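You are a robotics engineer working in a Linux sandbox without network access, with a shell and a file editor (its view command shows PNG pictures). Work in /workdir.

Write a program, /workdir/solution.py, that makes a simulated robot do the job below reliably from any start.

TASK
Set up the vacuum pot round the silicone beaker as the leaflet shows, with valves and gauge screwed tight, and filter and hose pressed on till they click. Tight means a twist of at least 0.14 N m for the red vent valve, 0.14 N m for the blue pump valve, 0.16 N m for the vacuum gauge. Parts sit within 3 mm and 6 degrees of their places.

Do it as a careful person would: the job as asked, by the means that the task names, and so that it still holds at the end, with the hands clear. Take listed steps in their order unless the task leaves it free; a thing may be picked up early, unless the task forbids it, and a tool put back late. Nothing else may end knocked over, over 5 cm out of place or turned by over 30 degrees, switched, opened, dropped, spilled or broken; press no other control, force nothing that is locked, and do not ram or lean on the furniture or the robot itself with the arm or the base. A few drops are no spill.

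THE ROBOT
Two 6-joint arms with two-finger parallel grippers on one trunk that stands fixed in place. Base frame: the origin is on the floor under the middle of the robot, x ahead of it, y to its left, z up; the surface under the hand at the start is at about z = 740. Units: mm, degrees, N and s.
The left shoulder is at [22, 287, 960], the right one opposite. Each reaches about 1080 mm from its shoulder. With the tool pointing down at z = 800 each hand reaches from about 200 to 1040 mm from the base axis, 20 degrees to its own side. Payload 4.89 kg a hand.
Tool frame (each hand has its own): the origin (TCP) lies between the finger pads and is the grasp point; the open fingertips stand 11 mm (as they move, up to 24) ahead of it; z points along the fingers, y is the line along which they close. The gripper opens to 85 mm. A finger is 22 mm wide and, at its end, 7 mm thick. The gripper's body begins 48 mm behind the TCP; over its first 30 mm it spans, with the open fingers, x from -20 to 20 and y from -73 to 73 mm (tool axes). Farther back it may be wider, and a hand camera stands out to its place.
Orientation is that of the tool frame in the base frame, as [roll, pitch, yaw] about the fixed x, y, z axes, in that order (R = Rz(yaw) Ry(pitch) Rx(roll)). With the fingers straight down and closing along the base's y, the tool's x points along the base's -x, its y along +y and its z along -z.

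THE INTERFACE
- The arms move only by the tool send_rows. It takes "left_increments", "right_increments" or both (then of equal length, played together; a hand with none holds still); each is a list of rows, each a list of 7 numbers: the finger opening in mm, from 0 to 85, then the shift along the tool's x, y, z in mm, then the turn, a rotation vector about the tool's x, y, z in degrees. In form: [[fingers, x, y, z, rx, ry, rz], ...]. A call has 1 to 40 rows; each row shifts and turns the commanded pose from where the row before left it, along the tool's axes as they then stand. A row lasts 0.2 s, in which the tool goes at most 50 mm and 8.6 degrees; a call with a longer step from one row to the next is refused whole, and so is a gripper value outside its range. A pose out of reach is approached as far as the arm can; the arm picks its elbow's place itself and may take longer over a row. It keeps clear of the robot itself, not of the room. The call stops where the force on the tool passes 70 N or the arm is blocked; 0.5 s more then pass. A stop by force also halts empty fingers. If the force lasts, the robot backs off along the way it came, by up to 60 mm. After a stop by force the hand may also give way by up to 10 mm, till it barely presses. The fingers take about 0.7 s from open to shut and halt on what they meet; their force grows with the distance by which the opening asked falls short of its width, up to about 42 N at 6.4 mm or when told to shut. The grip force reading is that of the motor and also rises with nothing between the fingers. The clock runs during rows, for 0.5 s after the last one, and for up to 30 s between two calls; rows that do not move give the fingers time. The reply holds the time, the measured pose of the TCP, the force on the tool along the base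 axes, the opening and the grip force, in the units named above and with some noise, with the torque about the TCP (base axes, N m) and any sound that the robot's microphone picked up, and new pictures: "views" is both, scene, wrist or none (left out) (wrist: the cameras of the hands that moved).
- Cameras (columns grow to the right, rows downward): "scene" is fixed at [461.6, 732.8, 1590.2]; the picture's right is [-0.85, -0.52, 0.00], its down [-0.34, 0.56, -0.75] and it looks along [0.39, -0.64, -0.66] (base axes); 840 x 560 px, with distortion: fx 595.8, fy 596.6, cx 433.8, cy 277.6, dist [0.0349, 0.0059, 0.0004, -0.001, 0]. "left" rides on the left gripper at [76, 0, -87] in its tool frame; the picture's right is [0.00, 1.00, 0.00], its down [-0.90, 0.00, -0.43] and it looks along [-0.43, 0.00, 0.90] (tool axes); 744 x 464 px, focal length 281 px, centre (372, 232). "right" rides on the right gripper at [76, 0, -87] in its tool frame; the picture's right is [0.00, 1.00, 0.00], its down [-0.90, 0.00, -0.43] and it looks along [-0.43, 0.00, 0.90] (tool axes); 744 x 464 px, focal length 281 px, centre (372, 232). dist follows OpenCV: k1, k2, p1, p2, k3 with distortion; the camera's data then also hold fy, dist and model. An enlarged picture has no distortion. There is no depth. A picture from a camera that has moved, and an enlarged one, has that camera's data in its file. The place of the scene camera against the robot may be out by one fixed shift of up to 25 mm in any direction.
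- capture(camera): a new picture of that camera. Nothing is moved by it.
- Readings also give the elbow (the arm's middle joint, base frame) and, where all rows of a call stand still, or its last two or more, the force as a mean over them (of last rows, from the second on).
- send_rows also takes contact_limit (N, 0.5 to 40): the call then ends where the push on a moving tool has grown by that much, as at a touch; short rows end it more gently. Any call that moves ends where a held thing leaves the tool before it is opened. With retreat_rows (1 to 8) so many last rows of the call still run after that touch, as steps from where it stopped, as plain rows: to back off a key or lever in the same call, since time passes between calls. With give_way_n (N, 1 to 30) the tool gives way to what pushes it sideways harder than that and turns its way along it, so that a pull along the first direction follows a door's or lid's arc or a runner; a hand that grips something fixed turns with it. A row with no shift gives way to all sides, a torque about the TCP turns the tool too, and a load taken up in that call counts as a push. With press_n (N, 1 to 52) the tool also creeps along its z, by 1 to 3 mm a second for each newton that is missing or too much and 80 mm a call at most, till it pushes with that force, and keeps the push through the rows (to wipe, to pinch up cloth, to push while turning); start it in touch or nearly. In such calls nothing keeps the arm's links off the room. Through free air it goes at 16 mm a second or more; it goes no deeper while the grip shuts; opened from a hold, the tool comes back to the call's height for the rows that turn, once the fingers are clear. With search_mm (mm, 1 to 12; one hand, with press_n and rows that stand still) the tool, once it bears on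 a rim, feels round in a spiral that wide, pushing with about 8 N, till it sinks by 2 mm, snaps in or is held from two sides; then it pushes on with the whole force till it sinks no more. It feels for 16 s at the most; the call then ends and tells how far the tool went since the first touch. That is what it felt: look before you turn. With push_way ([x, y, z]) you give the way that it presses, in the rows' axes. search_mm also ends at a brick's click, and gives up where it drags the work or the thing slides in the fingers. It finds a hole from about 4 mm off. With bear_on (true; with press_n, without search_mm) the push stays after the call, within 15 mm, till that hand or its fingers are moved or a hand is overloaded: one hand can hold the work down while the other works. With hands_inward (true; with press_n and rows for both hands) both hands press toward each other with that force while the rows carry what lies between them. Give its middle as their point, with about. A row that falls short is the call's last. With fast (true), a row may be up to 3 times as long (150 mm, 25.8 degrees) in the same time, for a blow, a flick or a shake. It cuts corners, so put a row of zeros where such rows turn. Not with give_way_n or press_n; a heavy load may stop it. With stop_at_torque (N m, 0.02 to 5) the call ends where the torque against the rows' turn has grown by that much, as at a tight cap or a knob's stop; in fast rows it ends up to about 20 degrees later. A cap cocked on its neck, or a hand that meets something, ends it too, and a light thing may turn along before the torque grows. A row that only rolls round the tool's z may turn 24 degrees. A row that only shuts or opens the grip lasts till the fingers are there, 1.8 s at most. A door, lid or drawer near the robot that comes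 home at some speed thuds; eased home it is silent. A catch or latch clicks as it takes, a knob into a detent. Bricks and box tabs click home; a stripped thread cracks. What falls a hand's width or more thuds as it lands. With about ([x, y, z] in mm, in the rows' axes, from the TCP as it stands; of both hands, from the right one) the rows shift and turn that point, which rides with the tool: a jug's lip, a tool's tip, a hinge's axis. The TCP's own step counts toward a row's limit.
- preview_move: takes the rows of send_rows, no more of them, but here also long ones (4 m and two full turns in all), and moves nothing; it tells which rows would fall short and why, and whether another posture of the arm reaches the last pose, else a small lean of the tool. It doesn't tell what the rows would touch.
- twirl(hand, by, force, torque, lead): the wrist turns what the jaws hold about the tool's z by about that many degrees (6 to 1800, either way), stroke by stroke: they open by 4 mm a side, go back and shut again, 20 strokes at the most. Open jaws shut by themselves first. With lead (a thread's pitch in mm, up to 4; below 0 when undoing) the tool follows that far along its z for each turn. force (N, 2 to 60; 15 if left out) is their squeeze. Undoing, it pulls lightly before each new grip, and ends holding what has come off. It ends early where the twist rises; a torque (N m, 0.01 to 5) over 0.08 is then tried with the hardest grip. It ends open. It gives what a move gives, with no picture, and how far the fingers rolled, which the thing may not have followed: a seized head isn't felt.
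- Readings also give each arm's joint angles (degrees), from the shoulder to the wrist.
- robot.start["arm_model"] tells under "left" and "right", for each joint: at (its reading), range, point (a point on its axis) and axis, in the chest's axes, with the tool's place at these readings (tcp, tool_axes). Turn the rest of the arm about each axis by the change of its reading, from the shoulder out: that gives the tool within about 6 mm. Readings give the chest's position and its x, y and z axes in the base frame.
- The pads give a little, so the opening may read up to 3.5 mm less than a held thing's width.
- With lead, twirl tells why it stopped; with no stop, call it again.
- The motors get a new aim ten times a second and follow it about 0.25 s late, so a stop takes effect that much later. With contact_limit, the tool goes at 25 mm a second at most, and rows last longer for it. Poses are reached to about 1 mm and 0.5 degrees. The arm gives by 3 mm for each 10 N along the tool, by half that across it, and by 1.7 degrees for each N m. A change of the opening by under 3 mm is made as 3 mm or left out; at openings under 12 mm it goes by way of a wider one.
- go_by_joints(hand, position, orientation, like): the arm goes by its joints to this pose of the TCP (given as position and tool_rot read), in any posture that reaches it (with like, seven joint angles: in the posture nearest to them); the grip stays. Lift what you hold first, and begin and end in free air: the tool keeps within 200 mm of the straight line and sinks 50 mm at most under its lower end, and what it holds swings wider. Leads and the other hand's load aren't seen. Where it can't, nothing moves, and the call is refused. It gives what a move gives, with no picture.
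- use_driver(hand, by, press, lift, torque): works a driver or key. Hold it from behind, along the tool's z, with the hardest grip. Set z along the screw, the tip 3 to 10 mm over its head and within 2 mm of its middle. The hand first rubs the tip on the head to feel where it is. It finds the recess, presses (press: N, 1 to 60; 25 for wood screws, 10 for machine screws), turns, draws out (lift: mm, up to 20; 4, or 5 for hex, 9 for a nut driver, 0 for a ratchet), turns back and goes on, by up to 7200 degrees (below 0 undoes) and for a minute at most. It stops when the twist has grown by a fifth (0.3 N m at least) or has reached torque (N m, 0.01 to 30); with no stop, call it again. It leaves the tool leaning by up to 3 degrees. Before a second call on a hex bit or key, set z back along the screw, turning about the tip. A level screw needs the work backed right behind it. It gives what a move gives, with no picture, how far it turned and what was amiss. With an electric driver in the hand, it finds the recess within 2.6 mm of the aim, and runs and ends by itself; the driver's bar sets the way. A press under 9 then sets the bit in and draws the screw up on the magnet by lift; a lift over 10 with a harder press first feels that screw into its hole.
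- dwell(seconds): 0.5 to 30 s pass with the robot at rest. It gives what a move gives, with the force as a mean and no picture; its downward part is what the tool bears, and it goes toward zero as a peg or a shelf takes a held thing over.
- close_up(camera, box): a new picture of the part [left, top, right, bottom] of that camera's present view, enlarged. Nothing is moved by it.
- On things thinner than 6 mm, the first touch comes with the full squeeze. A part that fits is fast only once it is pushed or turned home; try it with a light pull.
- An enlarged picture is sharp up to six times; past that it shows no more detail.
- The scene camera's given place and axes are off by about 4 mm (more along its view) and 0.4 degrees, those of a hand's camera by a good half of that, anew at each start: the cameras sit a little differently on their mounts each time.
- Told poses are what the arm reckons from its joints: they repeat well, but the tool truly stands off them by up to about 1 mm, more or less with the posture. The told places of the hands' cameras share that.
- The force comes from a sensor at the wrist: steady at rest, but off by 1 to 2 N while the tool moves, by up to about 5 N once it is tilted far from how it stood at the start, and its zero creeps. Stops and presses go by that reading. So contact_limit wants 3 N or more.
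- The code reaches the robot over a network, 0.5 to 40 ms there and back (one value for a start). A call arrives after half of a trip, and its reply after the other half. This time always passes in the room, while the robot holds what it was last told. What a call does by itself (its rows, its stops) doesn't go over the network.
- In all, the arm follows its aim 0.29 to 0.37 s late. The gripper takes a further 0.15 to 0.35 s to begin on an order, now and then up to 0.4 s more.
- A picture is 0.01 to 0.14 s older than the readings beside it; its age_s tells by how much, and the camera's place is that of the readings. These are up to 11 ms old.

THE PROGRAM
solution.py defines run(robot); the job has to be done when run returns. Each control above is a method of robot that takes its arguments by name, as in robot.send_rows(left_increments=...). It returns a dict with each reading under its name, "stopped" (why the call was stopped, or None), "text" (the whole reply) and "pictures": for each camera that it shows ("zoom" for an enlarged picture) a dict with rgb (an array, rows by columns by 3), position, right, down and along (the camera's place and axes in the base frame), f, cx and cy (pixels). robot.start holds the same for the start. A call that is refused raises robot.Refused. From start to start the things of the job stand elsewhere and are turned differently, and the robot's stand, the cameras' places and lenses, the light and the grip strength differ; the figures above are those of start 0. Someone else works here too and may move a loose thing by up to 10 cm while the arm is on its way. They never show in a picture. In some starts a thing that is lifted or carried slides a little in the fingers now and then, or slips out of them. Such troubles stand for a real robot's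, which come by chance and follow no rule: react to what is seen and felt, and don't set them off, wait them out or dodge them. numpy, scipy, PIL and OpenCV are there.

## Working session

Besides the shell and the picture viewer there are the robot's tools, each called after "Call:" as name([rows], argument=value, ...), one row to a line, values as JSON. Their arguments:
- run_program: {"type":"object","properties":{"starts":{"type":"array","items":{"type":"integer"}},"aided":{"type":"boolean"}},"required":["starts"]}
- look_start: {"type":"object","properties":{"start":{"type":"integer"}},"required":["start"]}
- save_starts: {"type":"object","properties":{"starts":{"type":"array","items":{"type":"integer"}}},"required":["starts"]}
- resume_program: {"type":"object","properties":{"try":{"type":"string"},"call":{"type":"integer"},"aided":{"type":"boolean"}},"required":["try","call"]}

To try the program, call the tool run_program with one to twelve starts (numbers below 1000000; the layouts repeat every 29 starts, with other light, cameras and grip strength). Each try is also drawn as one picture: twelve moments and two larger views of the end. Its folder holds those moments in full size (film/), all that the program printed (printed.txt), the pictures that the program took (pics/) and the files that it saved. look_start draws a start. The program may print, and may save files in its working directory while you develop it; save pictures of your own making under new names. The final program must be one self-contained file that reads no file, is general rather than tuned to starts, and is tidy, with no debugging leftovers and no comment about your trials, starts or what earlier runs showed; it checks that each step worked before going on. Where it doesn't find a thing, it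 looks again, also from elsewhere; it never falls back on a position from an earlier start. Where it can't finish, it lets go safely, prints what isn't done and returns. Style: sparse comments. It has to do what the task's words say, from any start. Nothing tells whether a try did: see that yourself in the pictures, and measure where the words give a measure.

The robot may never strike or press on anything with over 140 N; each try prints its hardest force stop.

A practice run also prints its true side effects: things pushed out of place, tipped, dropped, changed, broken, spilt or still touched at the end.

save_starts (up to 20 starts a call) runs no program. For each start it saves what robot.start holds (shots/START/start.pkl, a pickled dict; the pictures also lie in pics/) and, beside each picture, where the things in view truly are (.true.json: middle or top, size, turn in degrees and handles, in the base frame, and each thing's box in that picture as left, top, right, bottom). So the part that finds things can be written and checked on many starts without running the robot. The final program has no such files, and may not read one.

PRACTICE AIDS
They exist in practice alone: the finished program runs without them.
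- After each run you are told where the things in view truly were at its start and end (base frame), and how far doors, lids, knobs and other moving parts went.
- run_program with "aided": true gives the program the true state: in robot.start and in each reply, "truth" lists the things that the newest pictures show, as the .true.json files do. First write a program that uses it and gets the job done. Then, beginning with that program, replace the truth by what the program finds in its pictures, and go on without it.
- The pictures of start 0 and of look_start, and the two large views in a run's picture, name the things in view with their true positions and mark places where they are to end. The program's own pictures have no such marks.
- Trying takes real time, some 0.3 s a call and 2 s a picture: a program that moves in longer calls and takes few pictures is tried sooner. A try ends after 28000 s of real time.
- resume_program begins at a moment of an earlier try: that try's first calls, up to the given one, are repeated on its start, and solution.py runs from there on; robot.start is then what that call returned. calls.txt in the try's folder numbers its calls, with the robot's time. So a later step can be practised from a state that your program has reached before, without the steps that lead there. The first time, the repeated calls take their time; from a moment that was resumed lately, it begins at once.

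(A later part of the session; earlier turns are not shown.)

```bash
cd /workdir; sed -n 312,475p src/h_job.py
```

```text
                scene.note(support, fit)
        return True

    def check_support(self, name, views):
        if not self.see_support(name, views):
            self.scene.stack_lost = True
            raise Trouble(f"what the {name} sits on doesn't show")

    def find_stack(self, camera, view):
        """Searches the view for the pot, by what lies on top of it."""
        scene = self.scene
        top = next(name for name in ("lid", "gasket", "pot") if name == "pot" or name in scene.built)
        old = scene.poses[top]
        in_view = [(SHAPES[self.held.name], self.held.pose)] if self.held else []
        fit = scene.search(camera, view, top, old[2, 3], in_view)
        if fit.score < LIKELY:
            return False
        scene.note("pot", Fit(fit.pose @ np.linalg.inv(old) @ scene.poses["pot"], fit.score))
        if top == "gasket":
            guesses = [upright(scene.poses["pot"][:3, 3], yaw) for yaw in range(0, 180, 4)]
            scene.poses["pot"] = best_guess(view, "pot", guesses, scene.things(["pot"]) + in_view).pose
        return True

    def seek_stack(self):
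        if not any(self.find_stack(camera, view) for camera, view in self.views_near(self.scene.poses["pot"][:2, 3])):
            raise Lost("the pot wasn't found")

    def inspect(self, name, views):
        """Checks that the part sits on its seat, and notes it as built if so."""
        scene, rest, missed = self.scene, LANDINGS[name].rest, LANDINGS[name].missed
        if name != "gasket":
            self.check_support(name, views)
        seat, others = scene.seat(name), scene.things([name])
        fit = fit_resting(views, name, scene.poses[name], others, shift=2, rise=2.5)
        offset = fit.pose[:3, 3] - seat
        highest = missed + 2 if name in TWISTS else (rest + missed) / 2 + 1
        sits = fit.score > 0.3 and length(offset[:2]) < (6 if radius_of(name) > 80 else 4) and offset[2] < highest
        if name in scene.built:
            scene.built.remove(name)
        if not sits:
            scene.note(name, fit) if fit.score > LIKELY else scene.forget(name)
            raise Trouble(f"the {name} doesn't sit right")
        height = np.clip(offset[2], 0, rest)
        level = upright(np.r_[middle_of(name, fit.pose)[:2], seat[2] + height], azimuth(fit.pose[:3, 0]))
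        scene.note(name, fit_resting(views, name, level, others, shift=1))
        scene.built.append(name)

    # -------- handling

    def take(self, name, plan):
        scene, arm, hold = self.scene, plan.arm, plan.grasp.hold
        arm.opening = hold.opening
        self.go(arm, backed(plan.grasp.tool, STANDOFF))
        expected, T = scene.poses[name], self.locate(arm, name)
        tool = resting(name, T) @ np.linalg.inv(resting(name, expected)) @ plan.grasp.tool
        self.planner.failed.append(tool)
        self.reach(arm, tool)
        spare = 7 if name == "coupler" and self.misgrips[name] > 1 else 2.5  # the hose may have to be pinched with it
        if not -4 < arm.grip(hold.squeeze) - hold.width < spare:
            self.let_go(arm, hold.opening)
            self.misgrips[name] += 1
            scene.doubt = T[:2, 3]
            raise Trouble(f"the grip on the {name} has the wrong width")
        view = self.cameras[arm].look(points_round(name, T, 12))
        fit = fit_resting([view], name, T, scene.things([name]), shift=2, rise=0.2)
        T = fit.pose if fit.score > LIKELY else T
        self.held = Held(name, arm, hold, np.linalg.inv(arm.pose) @ T, T)
        self.held.shown = np.linalg.inv(arm.pose) @ self.held.fit(view, T).pose
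        arm.load = spheres_of(name, self.held.in_hand)
        scene.forget(name)
        arm.sounds = ""
        arm.line(shifted(arm.aim, self.way_out(arm) if tumbled(name, T) else LIFT * Z), 8)
        self.check_grip()

    def way_out(self, arm):
        """The clearest straight line for lifting a part off what it leans on."""
        room, shares = self.planner.room(arm), np.linspace(0.1, 1, 10)[:, None]
        ways = [90 * unit(Z + slope * heading(towards)) for slope in (0, 0.3, 1, 3) for towards in range(0, 360, 30)]
        return max(ways, key=lambda way: arm.clearance(shifted(arm.aim, shares * way), room, load=arm.load).clip(-50, 8).mean() + way[2] / 45)

    def reach(self, arm, tool):
        """Goes in along the fingers, feeling for anything in the way."""
        start = arm.aim
        stops = [start, backed(tool, length((start - tool)[:3, 3]) - 8), backed(tool, 12), tool]
        arm.play(np.concatenate([between(A, B, step, 3) for A, B, step in zip(stops, stops[1:], (4, 4, 2))]), contact_limit=6)
        if length((arm.pose - tool)[:3, 3]) > 3:
            arm.line(stops[1], 12)
            self.scene.doubt = tool[:2, 3]
            raise Trouble("something is in the fingers' way")

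    def check_grip(self):
        if not self.holding():
            raise Trouble(f"the {self.held.name} has left the fingers")

    def holding(self):
        held = self.held
        return held.arm.width > held.hold.width - 4 and "left the tool" not in held.arm.reply["text"]

    def carry(self, T):
        self.go(self.held.arm, self.held.tool_for(T))
        self.check_grip()

    def lower(self, T, limit=4.5):
        """Lowers the held part towards T till it bears; tells how far above T it is then."""
        self.held.arm.line(self.held.tool_for(T), 1.2, contact_limit=limit)
        self.check_grip()
        return self.held.pose[2, 3] - T[2, 3]

    def put_down(self, goal):
        held, scene = self.held, self.scene
        self.carry(shifted(goal, LIFT * Z))
        with suppress(Trouble):
            self.see_held(self.look_at_held())
        held.arm.line(held.tool_for(shifted(goal, 8 * Z)), 4, contact_limit=6)
        self.lower(shifted(goal, -5 * Z))
        scene.note(held.name, Fit(goal, SURE))
        held.arm.grip(held.hold.width + 4)  # so close, the pads keep it from rolling off
        held.arm.rest(5)
        self.let_go(held.arm, held.hold.opening)
        if held.name == "coupler":
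            scene.doubt = goal[:2, 3]

    def second_tools(self, like):
        """Poses for the other hand on the held part, those turned most like the given one first."""
        held = self.held
        tools = [held.pose @ grasp.tool for grasp in second_grasps(np.linalg.inv(held.in_hand), held.hold.opening, 26)]
        tools = [tool for tool in tools if tool[:3, 0] @ like[:3, 0] > 0 and self.planner.other(held.arm).solve(tool[None])[2][0]]
        if not tools:
            raise Trouble(f"the other hand can't get at the {held.name}")
        return np.array(sorted(tools, key=lambda tool: length((tool - like)[:3, :3])))

    def hand_over(self, plan):
        """Passes the held part to the other hand, which takes it by its top."""
        held, taker, wanted = self.held, plan.second.arm, plan.second.grasp
        self.carry(plan.goal)
        self.see_held(self.look_at_held())
        taker.opening = wanted.hold.opening
        self.run_path(taker, self.any_route(taker, backed(self.second_tools(held.pose @ wanted.tool), LONG_STANDOFF)))
        view = self.cameras[taker].look(points_round(held.name, held.pose, 15))
        T = fit_solids([view], COUPLER_BODY, held.pose, [2, 2, 0.5, 0, 0, 0], held.pose[:3, :3]).pose
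        roll = np.linalg.inv(T) @ clearest_barb(view, T @ upright(0 * Z, np.arange(-42.0, 43, 6)), T)
        held.in_hand, held.shown = held.in_hand @ roll, held.shown @ roll
        tool = self.second_tools(taker.aim)[0]
        self.reach(taker, tool)
        if not -4 < taker.grip(0) - wanted.hold.width < 6:
            taker.grip(wanted.hold.opening)
            taker.line(backed(tool, LONG_STANDOFF), 12)
            held.arm.rest()
            raise Trouble(f"the second grip on the {held.name} has the wrong width")
        in_hand = np.linalg.inv(taker.pose) @ held.pose
        in_hand[1, 3] -= apply(in_hand, 29 * Z)[1]  # the pads centre it
        self.let_go(held.arm, held.hold.opening, LONG_STANDOFF)
        standing = upright(np.r_[held.origin[:2, 3], self.scene.table], azimuth(held.origin[:3, 0]))
        self.held = Held(held.name, taker, wanted.hold, in_hand, standing, in_hand)
        taker.load, taker.sounds = spheres_of(held.name, in_hand), ""
        taker.rest()
        self.check_grip()
        self.see_held(self.look_at_held())

    def settle_coupler(self):
        """Draws the hose taut if it is caught in the held coupler; tells whether that has swivelled in the pads."""
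        arm, start = self.held.arm, self.held.arm.aim
        swivelled = self.see_from_side()
        for pull in (6, 8):
```

```bash
cd /workdir; cat src/g_plan.py
```

```text
# ---------------------------------------------------------------- planning

STANDOFF, SHORT_STANDOFF, LONG_STANDOFF, LIFT = 50.0, 30.0, 110.0, 30.0
SWING = 8
HOSE_REACH, HOSE_TAUT = 460.0, 600.0


@dataclass
class Hold:
    """Where along a part's axis the pads go, how low their tips reach, and the part's width there."""
    at: float
    floor: float
    width: float
    opening: float
    squeeze: float = 0.0

    def from_above(self, lean):
        return pinch(leaning(0, lean), self.at * Z, self.floor, self.width)


VALVE_STANDING, VALVE_LYING = Hold(27, 17, 26.8, 42), Hold(26, 2.5, 26.8, 42)
STANDING_HOLDS = {
    "beaker": Hold(70, 52, 55, 72, 50), "gasket": Hold(11, 4, 18, 36), "lid": Hold(27, 18.5, 31.4, 50),
    "red valve": VALVE_STANDING, "blue valve": VALVE_STANDING, "gauge": Hold(29, 21, 46.6, 62),
    "filter": Hold(12, 4, 18.7, 34), "coupler": Hold(20, 8, 18.7, 34)}
LYING_HOLDS = {
    "beaker": Hold(64, 12, 54, 72, 49), "red valve": VALVE_LYING, "blue valve": VALVE_LYING, "gauge": Hold(29, 5, 46.6, 62),
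    "filter": Hold(13, 2.5, 18.7, 32), "coupler": Hold(10.3, 2.5, 18.7, 32)}
# How far along its axis a lying part may be taken from the best place, where room is short.
SLIDES = {"beaker": (12, -20, -40), "red valve": (-9, 9), "blue valve": (-9, 9), "filter": (8, 15), "coupler": (-4, -7)}


@dataclass
class Grasp:
    tool: np.ndarray
    hold: Hold
    cost: float


@dataclass
class Plan:
    cost: float
    arm: Arm = None
    grasp: Grasp = None
    goal: np.ndarray = None
    final: bool = True
    second: "Plan" = None  # for the other hand, which takes the part over at the goal


def pinch(R, point, floor, width):
    """The tool's pose with the pads' middle through point and their lowest corner at the height floor."""
    depth = (point[2] - floor - 11 * abs(R[2, 0])) / -R[2, 2]
    return pose(R, point + (depth - fingertip(width)) * R[:, 2])


def grasps_of(name, T):
    return grasps_along(name, T) if stands(T) or name not in TILTS else grasps_across(name, T)


def grasps_along(name, T):
    """Grasps that come from the part's top."""
    hold, directions = STANDING_HOLDS[name], range(0, 360, 180 if name == "coupler" else 15)
    for towards, lean, offset in product(directions, (0, 15, 30), (88, -88) if name == "gasket" else (0,)):
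        point = hold.at * Z + offset * heading(towards + 90)
        tool = T @ pinch(leaning(towards, lean), point, hold.floor, hold.width)
        yield Grasp(tool, hold, lean / 25)
        if name == "beaker":  # for one that stands against the pot's wall
            yield Grasp(shifted(tool, 6 * (Z + T[:3, :3] @ heading(towards))), replace(hold, opening=hold.width + 9), lean / 25 + 2)


def grasps_across(name, T):
    """Grasps from above for a part that lies or leans."""
    across, size, spheres = LYING_HOLDS[name], height_of(name), spheres_of(name, T)
    foot, axis, ground = T[:3, 3], T[:3, 2], T[2, 3] - foot_height(name, T[:3, :3])
    lengthways, rolls = Hold(size / 2, across.floor, size, size + 16), (0, -10, 10, -20, 20, -30, 30)[:3 if name in LYING else 7]
    for side, lean, high in product((0, 180, 90, -90), (0, 15, 30, 45), (True, False)):
        hold, towards = lengthways if side % 180 else across, azimuth(axis) + side
        if (lean or high) and (hold is across or name in LYING and not propped(T)):
            point = foot + hold.at * axis - 18 * (1 / np.cos(np.radians(lean)) - 1) * heading(towards) * (name in LYING)
            tool = pinch(leaning(towards, lean, high), point, max(ground + hold.floor, point[2] - 16), hold.width)
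            cost = (hold is lengthways) + (45 - lean) / 90
            yield Grasp(tool, hold, cost)
            if "valve" in name:  # with the fingertips above the hose
                yield Grasp(shifted(tool, 6.5 * Z), hold, cost + 1.5)
            for slide, roll in product((0, *SLIDES.get(name, ())) if hold is across else (0,), rolls):
                slid = about(foot, roll * axis) @ shifted(tool, slide * axis + abs(roll) / 4 * (name in LYING) * Z)
                taper = 0.08 * slide * (name == "beaker")
                if (box_distance(apply(np.linalg.inv(slid), spheres[:, :3]), *hand_boxes(hold.width)[3]) - spheres[:, 3]).min() > 4:
                    narrow = Hold(hold.at + slide, hold.floor, hold.width + taper, hold.width + 7, hold.squeeze + taper)
                    yield Grasp(slid, narrow, cost + 1.5 + abs(slide) / 6 + abs(roll) / 20)


def second_grasps(giver, opening, highest=24):
    """Grasps on the top of a coupler that the giver holds by its foot, all in the coupler's frame."""
    hold = STANDING_HOLDS["coupler"]
    for towards, lean in product((0, 180), (0, 12, -12, 24, -24)):
        for floor in np.arange(17, highest - abs(lean) / 8, 1.5):
            tool = pinch(leaning(towards, lean), 29 * Z, floor, hold.width)
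            if all(hands_gap((giver, hold.width), (backed(tool, back), hold.opening)) > 0.5
                   and hands_gap((backed(giver, back), opening), (tool, hold.width)) > 0.5 for back in (0, 15, 40)):
                yield Grasp(tool, hold, (floor - 17) / 3 + abs(lean) / 16 + towards / 200)
                break


class Planner:
    def __init__(self, scene, arms):
        self.scene, self.arms = scene, arms
        self.failed, self.tried = [], []

    def other(self, arm):
        return self.arms[1 - self.arms.index(arm)]

    def room(self, arm, without=()):
        other = self.other(arm)
        return Room(self.scene.table, np.vstack([self.scene.spheres(without), other.spheres(other.parking)]))

    def effort(self, arm, tools, room, opening, lift, standoff=STANDOFF):
        """The cost of working at each of these poses; inf where the arm can't."""
        needed = tools, backed(tools, standoff / 2), backed(tools, standoff), shifted(tools, lift * Z)
        cost = sum(map(arm.strain, needed)) / 4
        for T in needed:
            left = np.isfinite(cost)
            if left.any():
                gap = arm.clearance(T[left], room, opening, tips_to_table=20)
                cost[left] += np.where(gap > 1.0, 2 / gap.clip(1.0, 25), np.inf)
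        return cost

    def clutter_cost(self, grasp):
        """How much hose or other low things lie under the fingers or between them."""
        local = apply(np.linalg.inv(grasp.tool), self.scene.low)
        local = local[np.linalg.norm(local, axis=1) < 150]
        gaps = np.minimum(hand_distance(local, grasp.hold.opening), hand_distance(local, grasp.hold.width))
        return min(15.0, 0.7 * ramp(-gaps, -4, 2).sum())

    def picks(self, name, T):
        """Ways to take the part from this pose, the best first."""
        grasps, found = list(grasps_of(name, T)), []
        for arm in self.arms:
            room = self.room(arm, [name])
            for opening in {grasp.hold.opening for grasp in grasps}:
                group = [grasp for grasp in grasps if grasp.hold.opening == opening]
                tools = np.array([grasp.tool for grasp in group])
                for grasp, tool, cost in zip(group, tools, self.effort(arm, tools, room, opening, 0 if tumbled(name, T) else 70)):
                    if np.isfinite(cost) and arm.clearance(tool[None], room, grasp.hold.width, tips_to_table=20)[0] > 0:
                        tried = sum(length((tool - other)[:3] * [40, 40, 40, 1]) < 25 for other in self.failed)
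                        found.append(Plan(cost + grasp.cost + 3 * tried + self.clutter_cost(grasp), arm, grasp))
        return sorted(found, key=lambda plan: plan.cost)

    def ranked(self, arm, name, start, T, opening, goals, costs, bound=np.inf):
        """Costs and goals within reach, the best first, for a part that is at T when the tool is at start."""
        tools = goals @ np.linalg.inv(T) @ start
        costs = costs + np.linalg.norm(turn_vector(tools[:, :3, :3] @ start[:3, :3].T), axis=1) / 360
        camera_height = tools[:, 2, :3] @ CAMERA_PLACE
        left = np.flatnonzero((costs < bound) & (tools[:, 2, 2] < 0.1) & (camera_height > -5))
        if not len(left):
            return []
        costs = costs[left] + self.effort(arm, tools[left], self.room(arm, [name]), opening, hover_of(name))
        return [(cost, goals[i]) for cost, i in sorted(zip(costs, left)) if cost < bound]

    def goal_for(self, arm, name, start, T, *choices):
        for cost, goal in self.ranked(arm, name, start, T, *choices):
            if name != "coupler" or self.leads_hose(arm, start, T, shifted(goal, hover_of(name) * Z)):
                return cost, goal
        return np.inf, None

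    def leads_hose(self, arm, start, T, goal):
        """Whether the coupler can go from T to the goal without a loop in the hose."""
        swing, in_hand = wrap(azimuth(goal[:3, 0]) - azimuth(T[:3, 0])), np.linalg.inv(start) @ T
        start, end, room = shifted(start, LIFT * Z), goal @ np.linalg.inv(in_hand), self.room(arm, ["coupler"])
        rolls = arm.solve(between(start, end, 15, 5))[0][:, 5]
        if abs(swing) > 170 or abs(self.scene.winding(T) + swing) > 125 or abs(np.diff(rolls)).max(initial=0) > 90:
            return False
        return arm.route(start, end, self.hose_detours(arm, start, end)[:12], room, 20, spheres_of("coupler", in_hand), False) is not None

    def hose_detours(self, arm, start, goal):
        """Stops for the coupler that don't pull on the hose and that draw it out from under the pot's handle."""
        scene, rising = self.scene, goal[2, 3] >= start[2, 3]
        turns = between(*((start, goal) if rising else (goal, start)), 15, 5)[:, :3, :3]
        low, high = sorted((start[:3, 3], goal[:3, 3]), key=lambda point: point[2])
        root, pot = scene.hose_root(), scene.poses["pot"][:3, 3]
        bottom, top = np.maximum([low[2], high[2]], scene.table + 60)
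        places = np.vstack([low] + [low + distance * heading(np.arange(0, 360, 30)) for distance in (60, 120, 180, 240)])
        places[:, 2] = top
        ways = np.linalg.norm(places[:, None] - [low, high, root], axis=2)
        costs = (ways[:, 0] + ways[:, 1]) / 150 + (ways[:, 2] - max(length(low - root), length(high - root), HOSE_REACH)).clip(0) / 10
        beside = scene.hose[np.linalg.norm((scene.hose - pot)[:, :2], axis=1) < 130] - pot
        if len(beside) and bottom < scene.table + 100:
            costs += 2 * ramp((pot - places) @ heading(azimuth(beside.mean(0))), -190, -100)
        found = []
        for first, last, height in [*product((0, 0.5), (0.5, 1), [bottom]), (0, 0, top), (0.5, 0.5, top), (1, 1, top)]:
            shares = np.int32(np.linspace(first, last, 5) * (len(turns) - 1))
            climbs = pose(turns[shares], places[:, None] - np.linspace(top - height, 0, 5)[:, None] * Z)
            strains = arm.strain(climbs.reshape(-1, 4, 4)).reshape(-1, 5).mean(1)
            found += zip(costs + strains + 0.3 * (height == top), climbs[:, [0, -1] if rising else [-1, 0]])
        direct = [[]] if length((high - low)[:2]) < 60 or bottom > scene.table + 100 else []
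        return direct + [list(stops) for cost, stops in sorted(found, key=lambda way: way[0]) if np.isfinite(cost)]

    def move(self, name, T, picks, goals, costs, bound=np.inf):
        """The best way to bring the part from T to one of the goals."""
        chosen = Plan(bound)
        for pick in picks:
            cost, goal = self.goal_for(pick.arm, name, pick.grasp.tool, T, pick.grasp.hold.opening, goals, costs + pick.cost, chosen.cost)
            if cost < chosen.cost:
                chosen = replace(pick, cost=cost, goal=goal)
        return chosen

    def meetings(self, T):
        """Poses in the air beside the pot for a coupler that lies at T, and what speaks against each."""
        scene, hinge = self.scene, heading(azimuth(T[:3, 2]) + 90)
        lid, root = scene.poses["lid"][:3, 3], scene.hose_root()
        far, way, up, yaw, rise = np.array(list(product((190, 260), range(0, 360, 24), (40, 110), range(-160, 161, 20), range(0, 91, 18)))).T
        points = lid + far[:, None] * heading(way) + up[:, None] * Z
        winding = abs(scene.winding(T) + yaw + wrap(azimuth(root - T[:3, 3]) - azimuth(root - points)))
        pull = (np.linalg.norm(points - root, axis=1) + 0.9 * winding - HOSE_REACH - 40).clip(0)
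        costs = winding / 120 + abs(yaw) / 240 + pull / 20 + (np.linalg.norm(points - T[:3, 3], axis=1) + far) / 600
        poses = pose(turn(np.outer(yaw, Z)) @ turn(-np.outer(rise, hinge)) @ T[:3, :3], points)
        fine = (winding < 125) & ((points - lid) @ unit((scene.seat("coupler") - lid) * [1, 1, 0]) > 0)  # on the blue valve's side
        return poses[fine], costs[fine]

    def can_meet(self, arm, tool, other_tool):
        """Whether the arm can come to the tool's pose while the other one stands at its own."""
        room = self.room(arm, ["coupler"])
        room.spheres = np.vstack([room.spheres, self.other(arm).spheres(other_tool)[:-4]])
        return arm.clearance(np.array([tool, backed(tool, LONG_STANDOFF)]), room, 40).min() > 15

    def hand_over(self, T, picks, bound):
        """The best way to lift the lying coupler with one hand and to put it on with the other."""
        (meetings, costs), (seats, seat_costs) = self.meetings(T), self.seats("coupler")
        ways, chosen = [], Plan(bound)
        for pick in islice((pick for pick in picks if pick.grasp.tool[:3, 2] @ T[:3, 2] > -0.3 and pick.grasp.hold.width < 25), 16):
            giver, taker, first = pick.arm, self.other(pick.arm), np.linalg.inv(T) @ pick.grasp.tool
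            for grasp in second_grasps(first, pick.grasp.hold.opening):
                total = costs + 2 + pick.cost + grasp.cost + (pick.grasp.tool[2, 0] < -0.1)
                onward = (seat_costs + taker.strain(shifted(seats @ grasp.tool, hover_of("coupler") * Z))).min()
                for arm, tools in ((giver, meetings @ first), (taker, meetings @ grasp.tool)):
                    total += arm.strain(tools) + arm.strain(backed(tools, LONG_STANDOFF)) + 0.5 * arm.side * tools[:, 1, 2] + 0.5
                ways += [(total[i] + onward, total[i], pick, grasp, meetings[i]) for i in np.argsort(total)[:12]]
        for least, cost, pick, grasp, M in sorted(ways, key=lambda way: way[0])[:150]:
            giver, taker, tools = pick.arm, self.other(pick.arm), (M @ np.linalg.inv(T) @ pick.grasp.tool, M @ grasp.tool)
            if least > chosen.cost - 1:
                break
            if self.can_meet(giver, *tools) and self.can_meet(taker, *tools[::-1]) and self.leads_hose(giver, pick.grasp.tool, T, M):
                cost, seat = self.goal_for(taker, "coupler", tools[1], M, grasp.hold.opening, seats, seat_costs + cost, chosen.cost)
                if cost < chosen.cost:
                    chosen = replace(pick, cost=cost, goal=M, second=Plan(cost, taker, grasp, seat))
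        return chosen

    def side_looks(self, arm, name, T):
        """Poses from which the arm's camera sees a part in the other hand about along the line on which the pads close."""
        holder, ways = self.other(arm), list(product(range(0, 360, 15), ((65, True), (85, True), (40, False), (60, False))))
        turns = np.array([leaning(towards, *lean) for towards, lean in ways])
        sights = np.array([leaning(towards, 65)[:, 2] for towards, _ in ways])
        tools = pose(turns, middle_of(name, T) - 230 * sights - turns @ CAMERA_PLACE)
        aslant = np.degrees(np.arccos(abs(sights @ holder.pose[:3, 1])))
        room = Room(self.scene.table, np.vstack([self.scene.spheres(), holder.spheres(holder.aim), placed(HOSE_END, T)]))
        costs = arm.strain(tools) + aslant / 12 + np.linalg.norm(tools[:, :3, 3] - arm.aim[:3, 3], axis=1) / 200
        clear = (i for i in np.argsort(costs) if aslant[i] < 62 and arm.clearance(tools[i, None], room, 85)[0] > 15)
        return tools[list(islice(clear, 4))]

    def tug(self, arm):
        """The end of a clear straight line on which the held coupler draws the hose taut; None if there is none."""
        span, room = arm.aim[:3, 3] - self.scene.hose_root(), self.room(arm)
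        for slope, aside in product((0.3, 0.8), (0, -20, 20, -40, 40)):
            way = unit(heading(azimuth(span) + aside) + slope * Z)
            end = shifted(arm.aim, (np.sqrt((span @ way) ** 2 + HOSE_TAUT ** 2 - span @ span) - span @ way) * way)
            if arm.route(arm.aim, end, [[]], room, arm.width, arm.load, False) is not None:
                return end
        return None

    def seats(self, name):
        """The poses in which the part may go on, and what speaks against each."""
        yaws = np.arange(0.0, 360, 15)
        costs = 0 * yaws
        if name == "lid":
            handles = azimuth(self.scene.poses["pot"][:3, 0]) + np.array([0, 180])
            wanted = azimuth(self.scene.first_places.get("coupler", self.scene.hose_root()[:2]) - self.scene.seat(name)[:2])
            yaws = handles[np.argsort(abs(wrap(handles - wanted)))[:1]]
            costs = np.zeros(1)
        elif name == "coupler":
            yaws = yaws[abs(wrap(yaws - 90)) > 20] + azimuth(self.scene.poses["lid"][:3, 1])
            span = self.scene.hose_root() - self.scene.seat(name)
            astray = abs(wrap(yaws - azimuth(span)))
            costs = 0.7 * (yaws != yaws[0]) + astray / 90 + (length(span) + 0.9 * astray - HOSE_REACH - 40).clip(0) / 20
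        return upright(self.scene.seat(name), yaws), costs

    def free_spots(self, name, T):
        """Bare places on the table among the things, each with room round it, for a part that is at T."""
        scene = self.scene
        spheres = scene.spheres([name])
        points = np.float32([at[:2, 3] for at in scene.poses.values()] + list(scene.first_places.values()))
        cells = np.zeros(GRID.shape[:2], np.uint8)
        cv2.fillConvexPoly(cells, cv2.convexHull(np.int32((points - GRID[0, 0, :2]) / CELL)[:, ::-1].copy()), 1)
        own = distances_from(scene.first_places[name]) < 10 if name in scene.first_places else False
        free = 1 - cv2.morphologyEx(np.uint8(scene.busy), cv2.MORPH_OPEN, disc(2))
        for x, y, _, radius in spheres:
            cv2.circle(free, (round((y - GRID[0, 0, 1]) / CELL), round((x - GRID[0, 0, 0]) / CELL)), round(radius / CELL), 0, -1)
        spare = CELL * cv2.distanceTransform(free, cv2.DIST_L2, 5) * (cv2.erode(cells, disc(24)) | own)
        spare += 8 * own - max(radius_of(name), height_of(name) / 2)
        reach = np.min([distances_from(arm.base) for arm in self.arms], 0)
        away = distances_from(T[:3, 3])
        if name == "coupler":
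            spare *= distances_from(scene.hose_root()) < HOSE_REACH
        values = 400 + spare.clip(0, 50) - 0.2 * (reach - 700).clip(0) - (0.3 if name == "coupler" else 0.1) * away
        return peaks(values * (spare > 8), scene.table, 0, 8, apart=80)

    @staticmethod
    def put_downs(name, T, spot):
        """Poses at a spot on the table for a part that rests as in T; one that has tumbled is raised or laid down."""
        tilt, hinge = angle_between(T[:3, 2], Z), heading(azimuth(T[:3, 2]) + 90)
        rises = [tilt - new for new in (0, *TILTS.get(name, ()))] if tumbled(name, T) else [0]
        return [laid(name, turn(yaw * Z) @ turn(-rise * hinge) @ T[:3, :3], spot, height_of(name) / 2)
                for rise in rises for yaw in range(0, 360, 45)]

    def bring(self, name):
        """A plan that brings the part to its seat or, failing that, to a better place on the table."""
        T, seats, detour = self.scene.poses[name], self.seats(name), 20.0 if name == "coupler" else 4.0
        picks = self.picks(name, T)
        chosen = Plan(np.inf) if tumbled(name, T) else self.move(name, T, picks, *seats)
        if name == "coupler" and not stands(T):
            chosen.cost += 15 * self.scene.tangled  # a caught hose only comes free when the pads are off the collar
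            if chosen.cost > 5:
                chosen = min(chosen, self.hand_over(T, picks, chosen.cost), key=lambda plan: plan.cost)
        for spot in self.free_spots(name, T) if chosen.cost > detour + 2 else ():
            for goal in self.put_downs(name, T, spot):
                first = self.move(name, T, picks, goal[None], np.array([detour]), chosen.cost)
                if first.arm and distance_between(name, T, goal) > 25:
                    # The hose turns the coupler part of the way back.
                    back = 0.35 * (name == "coupler") * wrap(azimuth(T[:3, 0]) - azimuth(goal[:3, 0]))
                    left, bound = about(middle_of(name, goal), back * Z) @ goal, min(3 * detour, chosen.cost - first.cost)
                    onward = (3 * detour + angle_between(left[:3, 2], Z) / 20 if tumbled(name, left)
                              else self.move(name, left, self.picks(name, left), *seats, bound).cost)
                    if first.cost + abs(back) / 40 + onward < chosen.cost - 0.01:
                        chosen = replace(first, cost=first.cost + abs(back) / 40 + onward, final=False)
            if chosen.cost < detour + 4:
                break
        if not chosen.arm:
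            self.scene.doubt = T[:2, 3]
            raise Trouble(f"no way to take the {name}")
        return chosen

    def ways_back(self, arm, name, T, origin, opening):
        """Where the part that is held at T can be put down, the best first."""
        spots = self.free_spots(name, origin)
        goals = [origin] + [goal for spot in spots for goal in self.put_downs(name, origin, spot)]
        costs = 4.0 * (np.arange(len(goals)) > 0)
        if name == "coupler":
            goals += [goal for spot in spots for goal in self.put_downs(name, T, spot + 8 * Z)]
            swings = np.array([wrap(azimuth(goal[:3, 0]) - azimuth(T[:3, 0])) for goal in goals])
            costs = np.r_[costs, [5] * (len(goals) - len(costs))] + abs(self.scene.winding(T) + swings) / 20
        return [goal for _, goal in self.ranked(arm, name, arm.pose, T, opening, np.array(goals), costs)[:12]] + [origin]

    def stroke(self, name, tool_at, opening, counts):
        """The arm and its best run of clear poses clockwise round the part, as from the part's foot."""
        runs, round_axis = [], upright(0 * Z, np.arange(0.0, -720, -SWING))
        for arm, lean in product(self.arms, (0, 12, 25)):
            tools = round_axis @ tool_at(lean)
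            cost = self.effort(arm, shifted(tools, self.scene.poses[name][:3, 3]), self.room(arm, [name]), opening, 10, SHORT_STANDOFF)
            cost += 0.3 * arm.parked + lean / 8 + self.tried.count((name, arm, lean))
            for count in counts:
                means = np.convolve(cost, np.ones(count), "valid") / count
                first = means.argmin()
                runs.append((means[first] + counts[0] / count, arm, lean, tools[first:first + count]))
        cost, arm, lean, tools = min(runs, key=lambda run: run[0])
        self.tried.append((name, arm, lean))
        if not np.isfinite(cost):
            raise Trouble(f"no way to get at the {name}")
        return arm, tools


def hover_of(name):
    return 125.0 if name == "beaker" else 70.0
```

```bash
cd /workdir; cat src/a_geometry.py src/b_shapes.py
```

```text
"""Sets up the vacuum pot: beaker, gasket, lid, valves, gauge, filter and hose.

Units are mm, degrees, N and N m. Poses are 4 x 4 matrices in the base frame. A part's own
frame has its origin in the middle of its foot and its z along its axis.
"""
from collections import Counter
from contextlib import suppress
from dataclasses import dataclass, replace
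from itertools import islice, product

import cv2
import numpy as np
from scipy.spatial import KDTree
from scipy.spatial.distance import cdist
from scipy.spatial.transform import Rotation

X, Y, Z = np.eye(3)
NO_SPHERES = np.zeros((0, 4))


class Trouble(Exception):
    """A step did not work."""
    weight = 2


class Moved(Trouble):
    """A thing has been found away from where it was."""
    weight = 1


class Lost(Trouble):
    """A thing doesn't show anywhere."""
    weight = 9


# ---------------------------------------------------------------- geometry

def unit(v):
    return v / np.linalg.norm(v, axis=-1, keepdims=True)


def length(v):
    return float(np.linalg.norm(v))


def heading(angle):
    a = np.radians(angle)
    return np.stack([np.cos(a), np.sin(a), 0 * a], -1)


def azimuth(v):
    return np.degrees(np.arctan2(v[..., 1], v[..., 0]))


def wrap(angle):
    return (angle + 180) % 360 - 180


def angle_between(a, b):
    return np.degrees(np.arccos(np.clip(unit(a) @ unit(b), -1, 1)))


def turn(vector):
    return Rotation.from_rotvec(vector, degrees=True).as_matrix()


def turn_vector(R):
    return Rotation.from_matrix(R).as_rotvec(degrees=True)


def pose(R, point):
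    T = np.zeros(np.broadcast_shapes(np.shape(R)[:-2], np.shape(point)[:-1]) + (4, 4))
    T[..., :3, :3], T[..., :3, 3], T[..., 3, 3] = R, point, 1
    return T


def upright(point, yaw=0.0):
    return pose(turn(np.multiply.outer(yaw, Z)), point)


def shifted(T, by):
    return pose(T[..., :3, :3], T[..., :3, 3] + by)


def backed(T, distance):
    return shifted(T, -distance * T[..., :3, 2])


def about(point, vector):
    R = turn(vector)
    return pose(R, point - R @ point)


def apply(T, points):
    return points @ T[:3, :3].T + T[:3, 3]


def leaning(towards, lean, camera_high=True):
    """Tool orientation with the wrist leaning towards an azimuth."""
    out, sin, cos = heading(towards), np.sin(np.radians(lean)), np.cos(np.radians(lean))
    z = -out * sin - Z * cos
    x = (Z * sin - out * cos) * (1 if camera_high else -1)
    return np.c_[x, np.cross(z, x), z]


def between(A, B, step, swing, laps=0):
    """Poses from A to B; the turn about the vertical is made as such, so level things stay level."""
    qz, qw = Rotation.from_matrix(B[:3, :3] @ A[:3, :3].T).as_quat()[2:]
    yaw = wrap(2 * np.degrees(np.arctan2(qz, qw))) + 360 * laps
    rest = turn_vector(A[:3, :3].T @ turn(-yaw * Z) @ B[:3, :3])
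    way = B[:3, 3] - A[:3, 3]
    rate = np.hypot(yaw, length(rest)) + abs(rest @ A[2, :3])
    count = int(np.ceil(max(1, length(way) / step, rate / swing)))
    t = np.arange(1, count + 1)[:, None] / count
    return pose(turn(t * yaw * Z) @ A[:3, :3] @ turn(t * rest), A[:3, 3] + t * way)


# ---------------------------------------------------------------- the hand's shape

def fingertip(opening):
    """How far the fingertips stand ahead of the TCP."""
    return np.sqrt(57.15 ** 2 - (opening / 2 - 6) ** 2) - 32.83


def hand_boxes(opening):
    """Low and high corners in the tool frame, for the half of the hand with y > 0."""
    gap, tip = opening / 2, fingertip(opening)
    return np.array([
        [[-11, gap, tip - 38], [11, gap + 7, tip]],
        [[-11, gap, tip - 45], [11, gap + 14, tip - 7]],
        [[-15, gap, tip - 60], [15, gap + 31, tip - 44]],
        [[-19, 0, -58], [19, min(gap + 42, 78), min(tip - 58, -44)]],
        [[-21, 0, -100], [21, 75, -55]],
        [[-38, 0, -150], [38, 42, -100]],
        [[66, 0, -122], [100, 15, -89]],
        [[38, 0, -134], [75, 8, -108]],
        [[-58, 0, -128], [-32, 15, -88]]])


def corners(boxes):
    return np.stack([boxes[..., choice, [0, 1, 2]] for choice in product((0, 1), repeat=3)], -2)


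def box_distance(points, low, high):
    x, y, z = (np.maximum(low[..., i] - points[..., i], points[..., i] - high[..., i]) for i in range(3))
    deepest = np.maximum(np.maximum(x, y), z)
    return np.where(deepest < 0, deepest, np.sqrt(np.maximum(x, 0) ** 2 + np.maximum(y, 0) ** 2 + np.maximum(z, 0) ** 2))


def hand_distance(points, opening):
    """Of points in the tool frame."""
    boxes, folded = np.float32(hand_boxes(opening)), np.float32([points[:, 0], abs(points[:, 1]), points[:, 2]]).T
    return box_distance(folded, boxes[:, :1], boxes[:, 1:]).min(0)


def hands_gap(first, second):
    """The room between two hands, each given as pose and opening; more is asked far from the fingertips."""
    gaps = []
    for (A, opening_a), (B, opening_b) in ((first, second), (second, first)):
        low, high = hand_boxes(opening_a).transpose(1, 0, 2)
        half = np.vstack([low + (high - low) * share for share in product(np.linspace(0, 1, 5), repeat=3)])
        points = np.vstack([half, half * [1, -1, 1]])
        gaps.append(hand_distance(apply(np.linalg.inv(B) @ A, points), opening_b) - 0.06 * np.linalg.norm(points, axis=1))
    return np.min(gaps)


def segment_distance(points, a, b):
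    d, v = (b - a)[:, :, None], np.swapaxes(points, -1, -2) - a[:, :, None]
    t = np.clip((v * d).sum(1) / (d * d).sum(1), 0, 1)
    return np.sqrt(((v - t[:, None] * d) ** 2).sum(1))


# ---------------------------------------------------------------- the parts' shapes

@dataclass
class Solid:
    """A cone's frustum from a to b, perhaps with a bore; paint names its colour, if it has a plain one."""
    a: np.ndarray
    b: np.ndarray
    ra: float
    rb: float
    paint: str = ""
    bore: float = 0.0
    rim: bool = True
    opaque: bool = True
    ball: float = 0.0  # radius of the spheres that stand for a wall with room on both sides

    def circle(self, end, radius, count):
        axis = unit(self.b - self.a)
        first = unit(np.cross(axis, Y if abs(axis[1]) < 0.9 else X))
        return end + radius * heading(np.arange(count) * 360 / count)[:, :2] @ [first, np.cross(axis, first)]

    def hull_points(self):
        return np.vstack([self.circle(self.a, self.ra, 64), self.circle(self.b, self.rb, 64)])

    def spheres(self):
        outer, span = max(self.ra, self.rb), length(self.b - self.a)
        size = min(outer, max(span / 2, 3), 0.25 * outer + 1.5, 5 if self.bore else 10)
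        found = []
        for t in np.linspace(min(size / span, 0.5), max(1 - size / span, 0.5), int(np.ceil(span / (1.5 * size)))):
            radius = self.ra + t * (self.rb - self.ra) - (self.ball or size)
            for r in np.arange(radius, self.bore - 0.01, -2.5 * size) if radius > self.bore else [max(radius, 0)]:
                found.append(self.circle(self.a + t * (self.b - self.a), r, int(4 * r / size) + 1))
        points = np.vstack(found)
        return np.c_[points, np.full(len(points), self.ball or size)]


def post(low, high, radius, paint="", top=None, at=0 * Z, **more):
    return Solid(at + low * Z, at + high * Z, radius, top or radius, paint, **more)


def handle(side):
    bends = np.array([[83, -27, 72], [108, -26, 72], [114, -19, 72], [114, 19, 72], [108, 26, 72], [83, 27, 72]])
    return [Solid(a, b, 3.3, 3.3) for a, b in zip(bends * [side, 1, 1], bends[1:] * [side, 1, 1])]


def port(paint, at):
    return [post(15, 18.1, 14.9, paint, at=at), post(18.1, 25, 4.3, "brass", at=at)]


def valve(paint):
    return [post(0, 11.2, 9.9, "brass"), post(13.4, 35.2, 13.45, paint), post(35.2, 39.5, 8),
            post(39.5, 51.6, 4.5, "brass"), post(51.6, 54, 4.5, "brass", top=2.6)]


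PORTS = {"red": -60 * X, "blue": 60 * X}
COUPLER_BODY = [post(0, 15.7, 9.25, "blue"), post(15.7, 35.3, 9.3), post(35.1, 35.3, 8.4)]
BARB = Solid(np.array([9.3, 0, 27.5]), np.array([20, 0, 27.5]), 4.7, 4.7)
SHAPES = {
    "pot": [post(3, 100.5, 85, bore=83, rim=False, ball=2), post(100.5, 102, 88.5, bore=83), post(8, 17.5, 31, bore=25),
            *handle(1), *handle(-1)],
    "beaker": [post(0, 78.5, 23.5, top=27.1, bore=26.6, rim=False), post(78.5, 80, 28.5, bore=26.7),
               post(41.5, 42, 24, "blue", opaque=False)],
    "gasket": [post(0, 18, 96.5, "red", bore=91.3), post(7, 11, 91.3, bore=79.8)],
    "lid": [post(2, 15, 88.4, opaque=False), post(15, 35, 15.7), post(35, 42, 4.3, "brass"),
            *port("red", PORTS["red"]), *port("blue", PORTS["blue"])],
    "red valve": valve("red"),
    "blue valve": valve("blue"),
    "gauge": [post(0, 11, 9.9, "brass"), post(18.8, 34, 23.2), post(34, 39, 23.5, bore=21.1)],
    "filter": [post(0, 16.3, 9.25, "red"), post(16.3, 20.2, 9.5, "bronze"), post(20.2, 36, 8.65, "bronze", top=7.35)],
    "coupler": [*COUPLER_BODY, BARB, Solid(BARB.b, BARB.b + 6 * X, 3.7, 3.7, "blue")],
}
GASKET_UNDER_LID = [post(0, 18, 96.5, "redder")]
# For each part in the leaflet's order: what it goes on, and where in that part's frame.
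SEATS = {
    "beaker": ("pot", 8 * Z),
    "gasket": ("pot", 95 * Z),
    "lid": ("gasket", 11 * Z),
    "red valve": ("lid", PORTS["red"] + 17.6 * Z),
    "blue valve": ("lid", PORTS["blue"] + 17.6 * Z),
    "gauge": ("lid", 35 * Z),
    "filter": ("red valve", 39.7 * Z),
    "coupler": ("blue valve", 39.7 * Z),
}
PUSH_FITS = ("filter", "coupler")
LYING = ("red valve", "blue valve", "filter", "coupler")
# The angles of its axis from the vertical at which a part can come to rest when it doesn't stand.
TILTS = {"beaker": [86.4], "gauge": [54.7, 90, 178], **dict.fromkeys(LYING, [90])}
SPHERES = {name: np.vstack([solid.spheres() for solid in solids]) for name, solids in SHAPES.items()}
HOSE_END = np.linspace([35, 0, 26, 7], [110, 0, -5, 40], 6)  # spheres round where the hose may hang from the coupler


def placed(spheres, T):
    return np.c_[apply(T, spheres[:, :3]), spheres[:, 3]]


def spheres_of(name, T):
    return placed(SPHERES[name], T)


def height_of(name):
    return max(solid.b[2] for solid in SHAPES[name])


def radius_of(name):
    return max(solid.rb for solid in SHAPES[name])


def middle_of(name, T):
    return apply(T, height_of(name) / 2 * Z)


def points_round(name, T, margin):
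    """The corners of a box round the part."""
    centres, radii = np.split(spheres_of(name, T), [3], 1)
    return corners(np.array([(centres - radii).min(0) - margin, (centres + radii).max(0) + margin]))


def distance_between(name, A, B):
    marks = np.array([0 * Z, height_of(name) * Z, {"pot": 30, "lid": 30, "coupler": 8}.get(name, 0) * X])
    return np.linalg.norm(apply(A, marks) - apply(B, marks), axis=1).max()


def foot_height(name, R):
    """How high the part's origin is over the top that it rests on."""
    return -min((solid.hull_points() @ R[2]).min() for solid in SHAPES[name])


def laid(name, R, spot, mark):
    """The part resting in that orientation, with a mark on its axis over the spot."""
    return pose(R, spot - mark * R[:, 2] * [1, 1, 0] + foot_height(name, R) * Z)


def stands(T):
    return T[2, 2] > 0.9999


def propped(T):
    return 0.15 < T[2, 2] and not stands(T)


def tumbled(name, T):
    return name not in LYING and not stands(T)


def resting(name, T):
    """The frame that a grasp follows: the part's own or, for a small one that lies, a level one."""
    return upright(T[:3, 3], azimuth(T[:3, 2])) if name in LYING and not stands(T) else T
```

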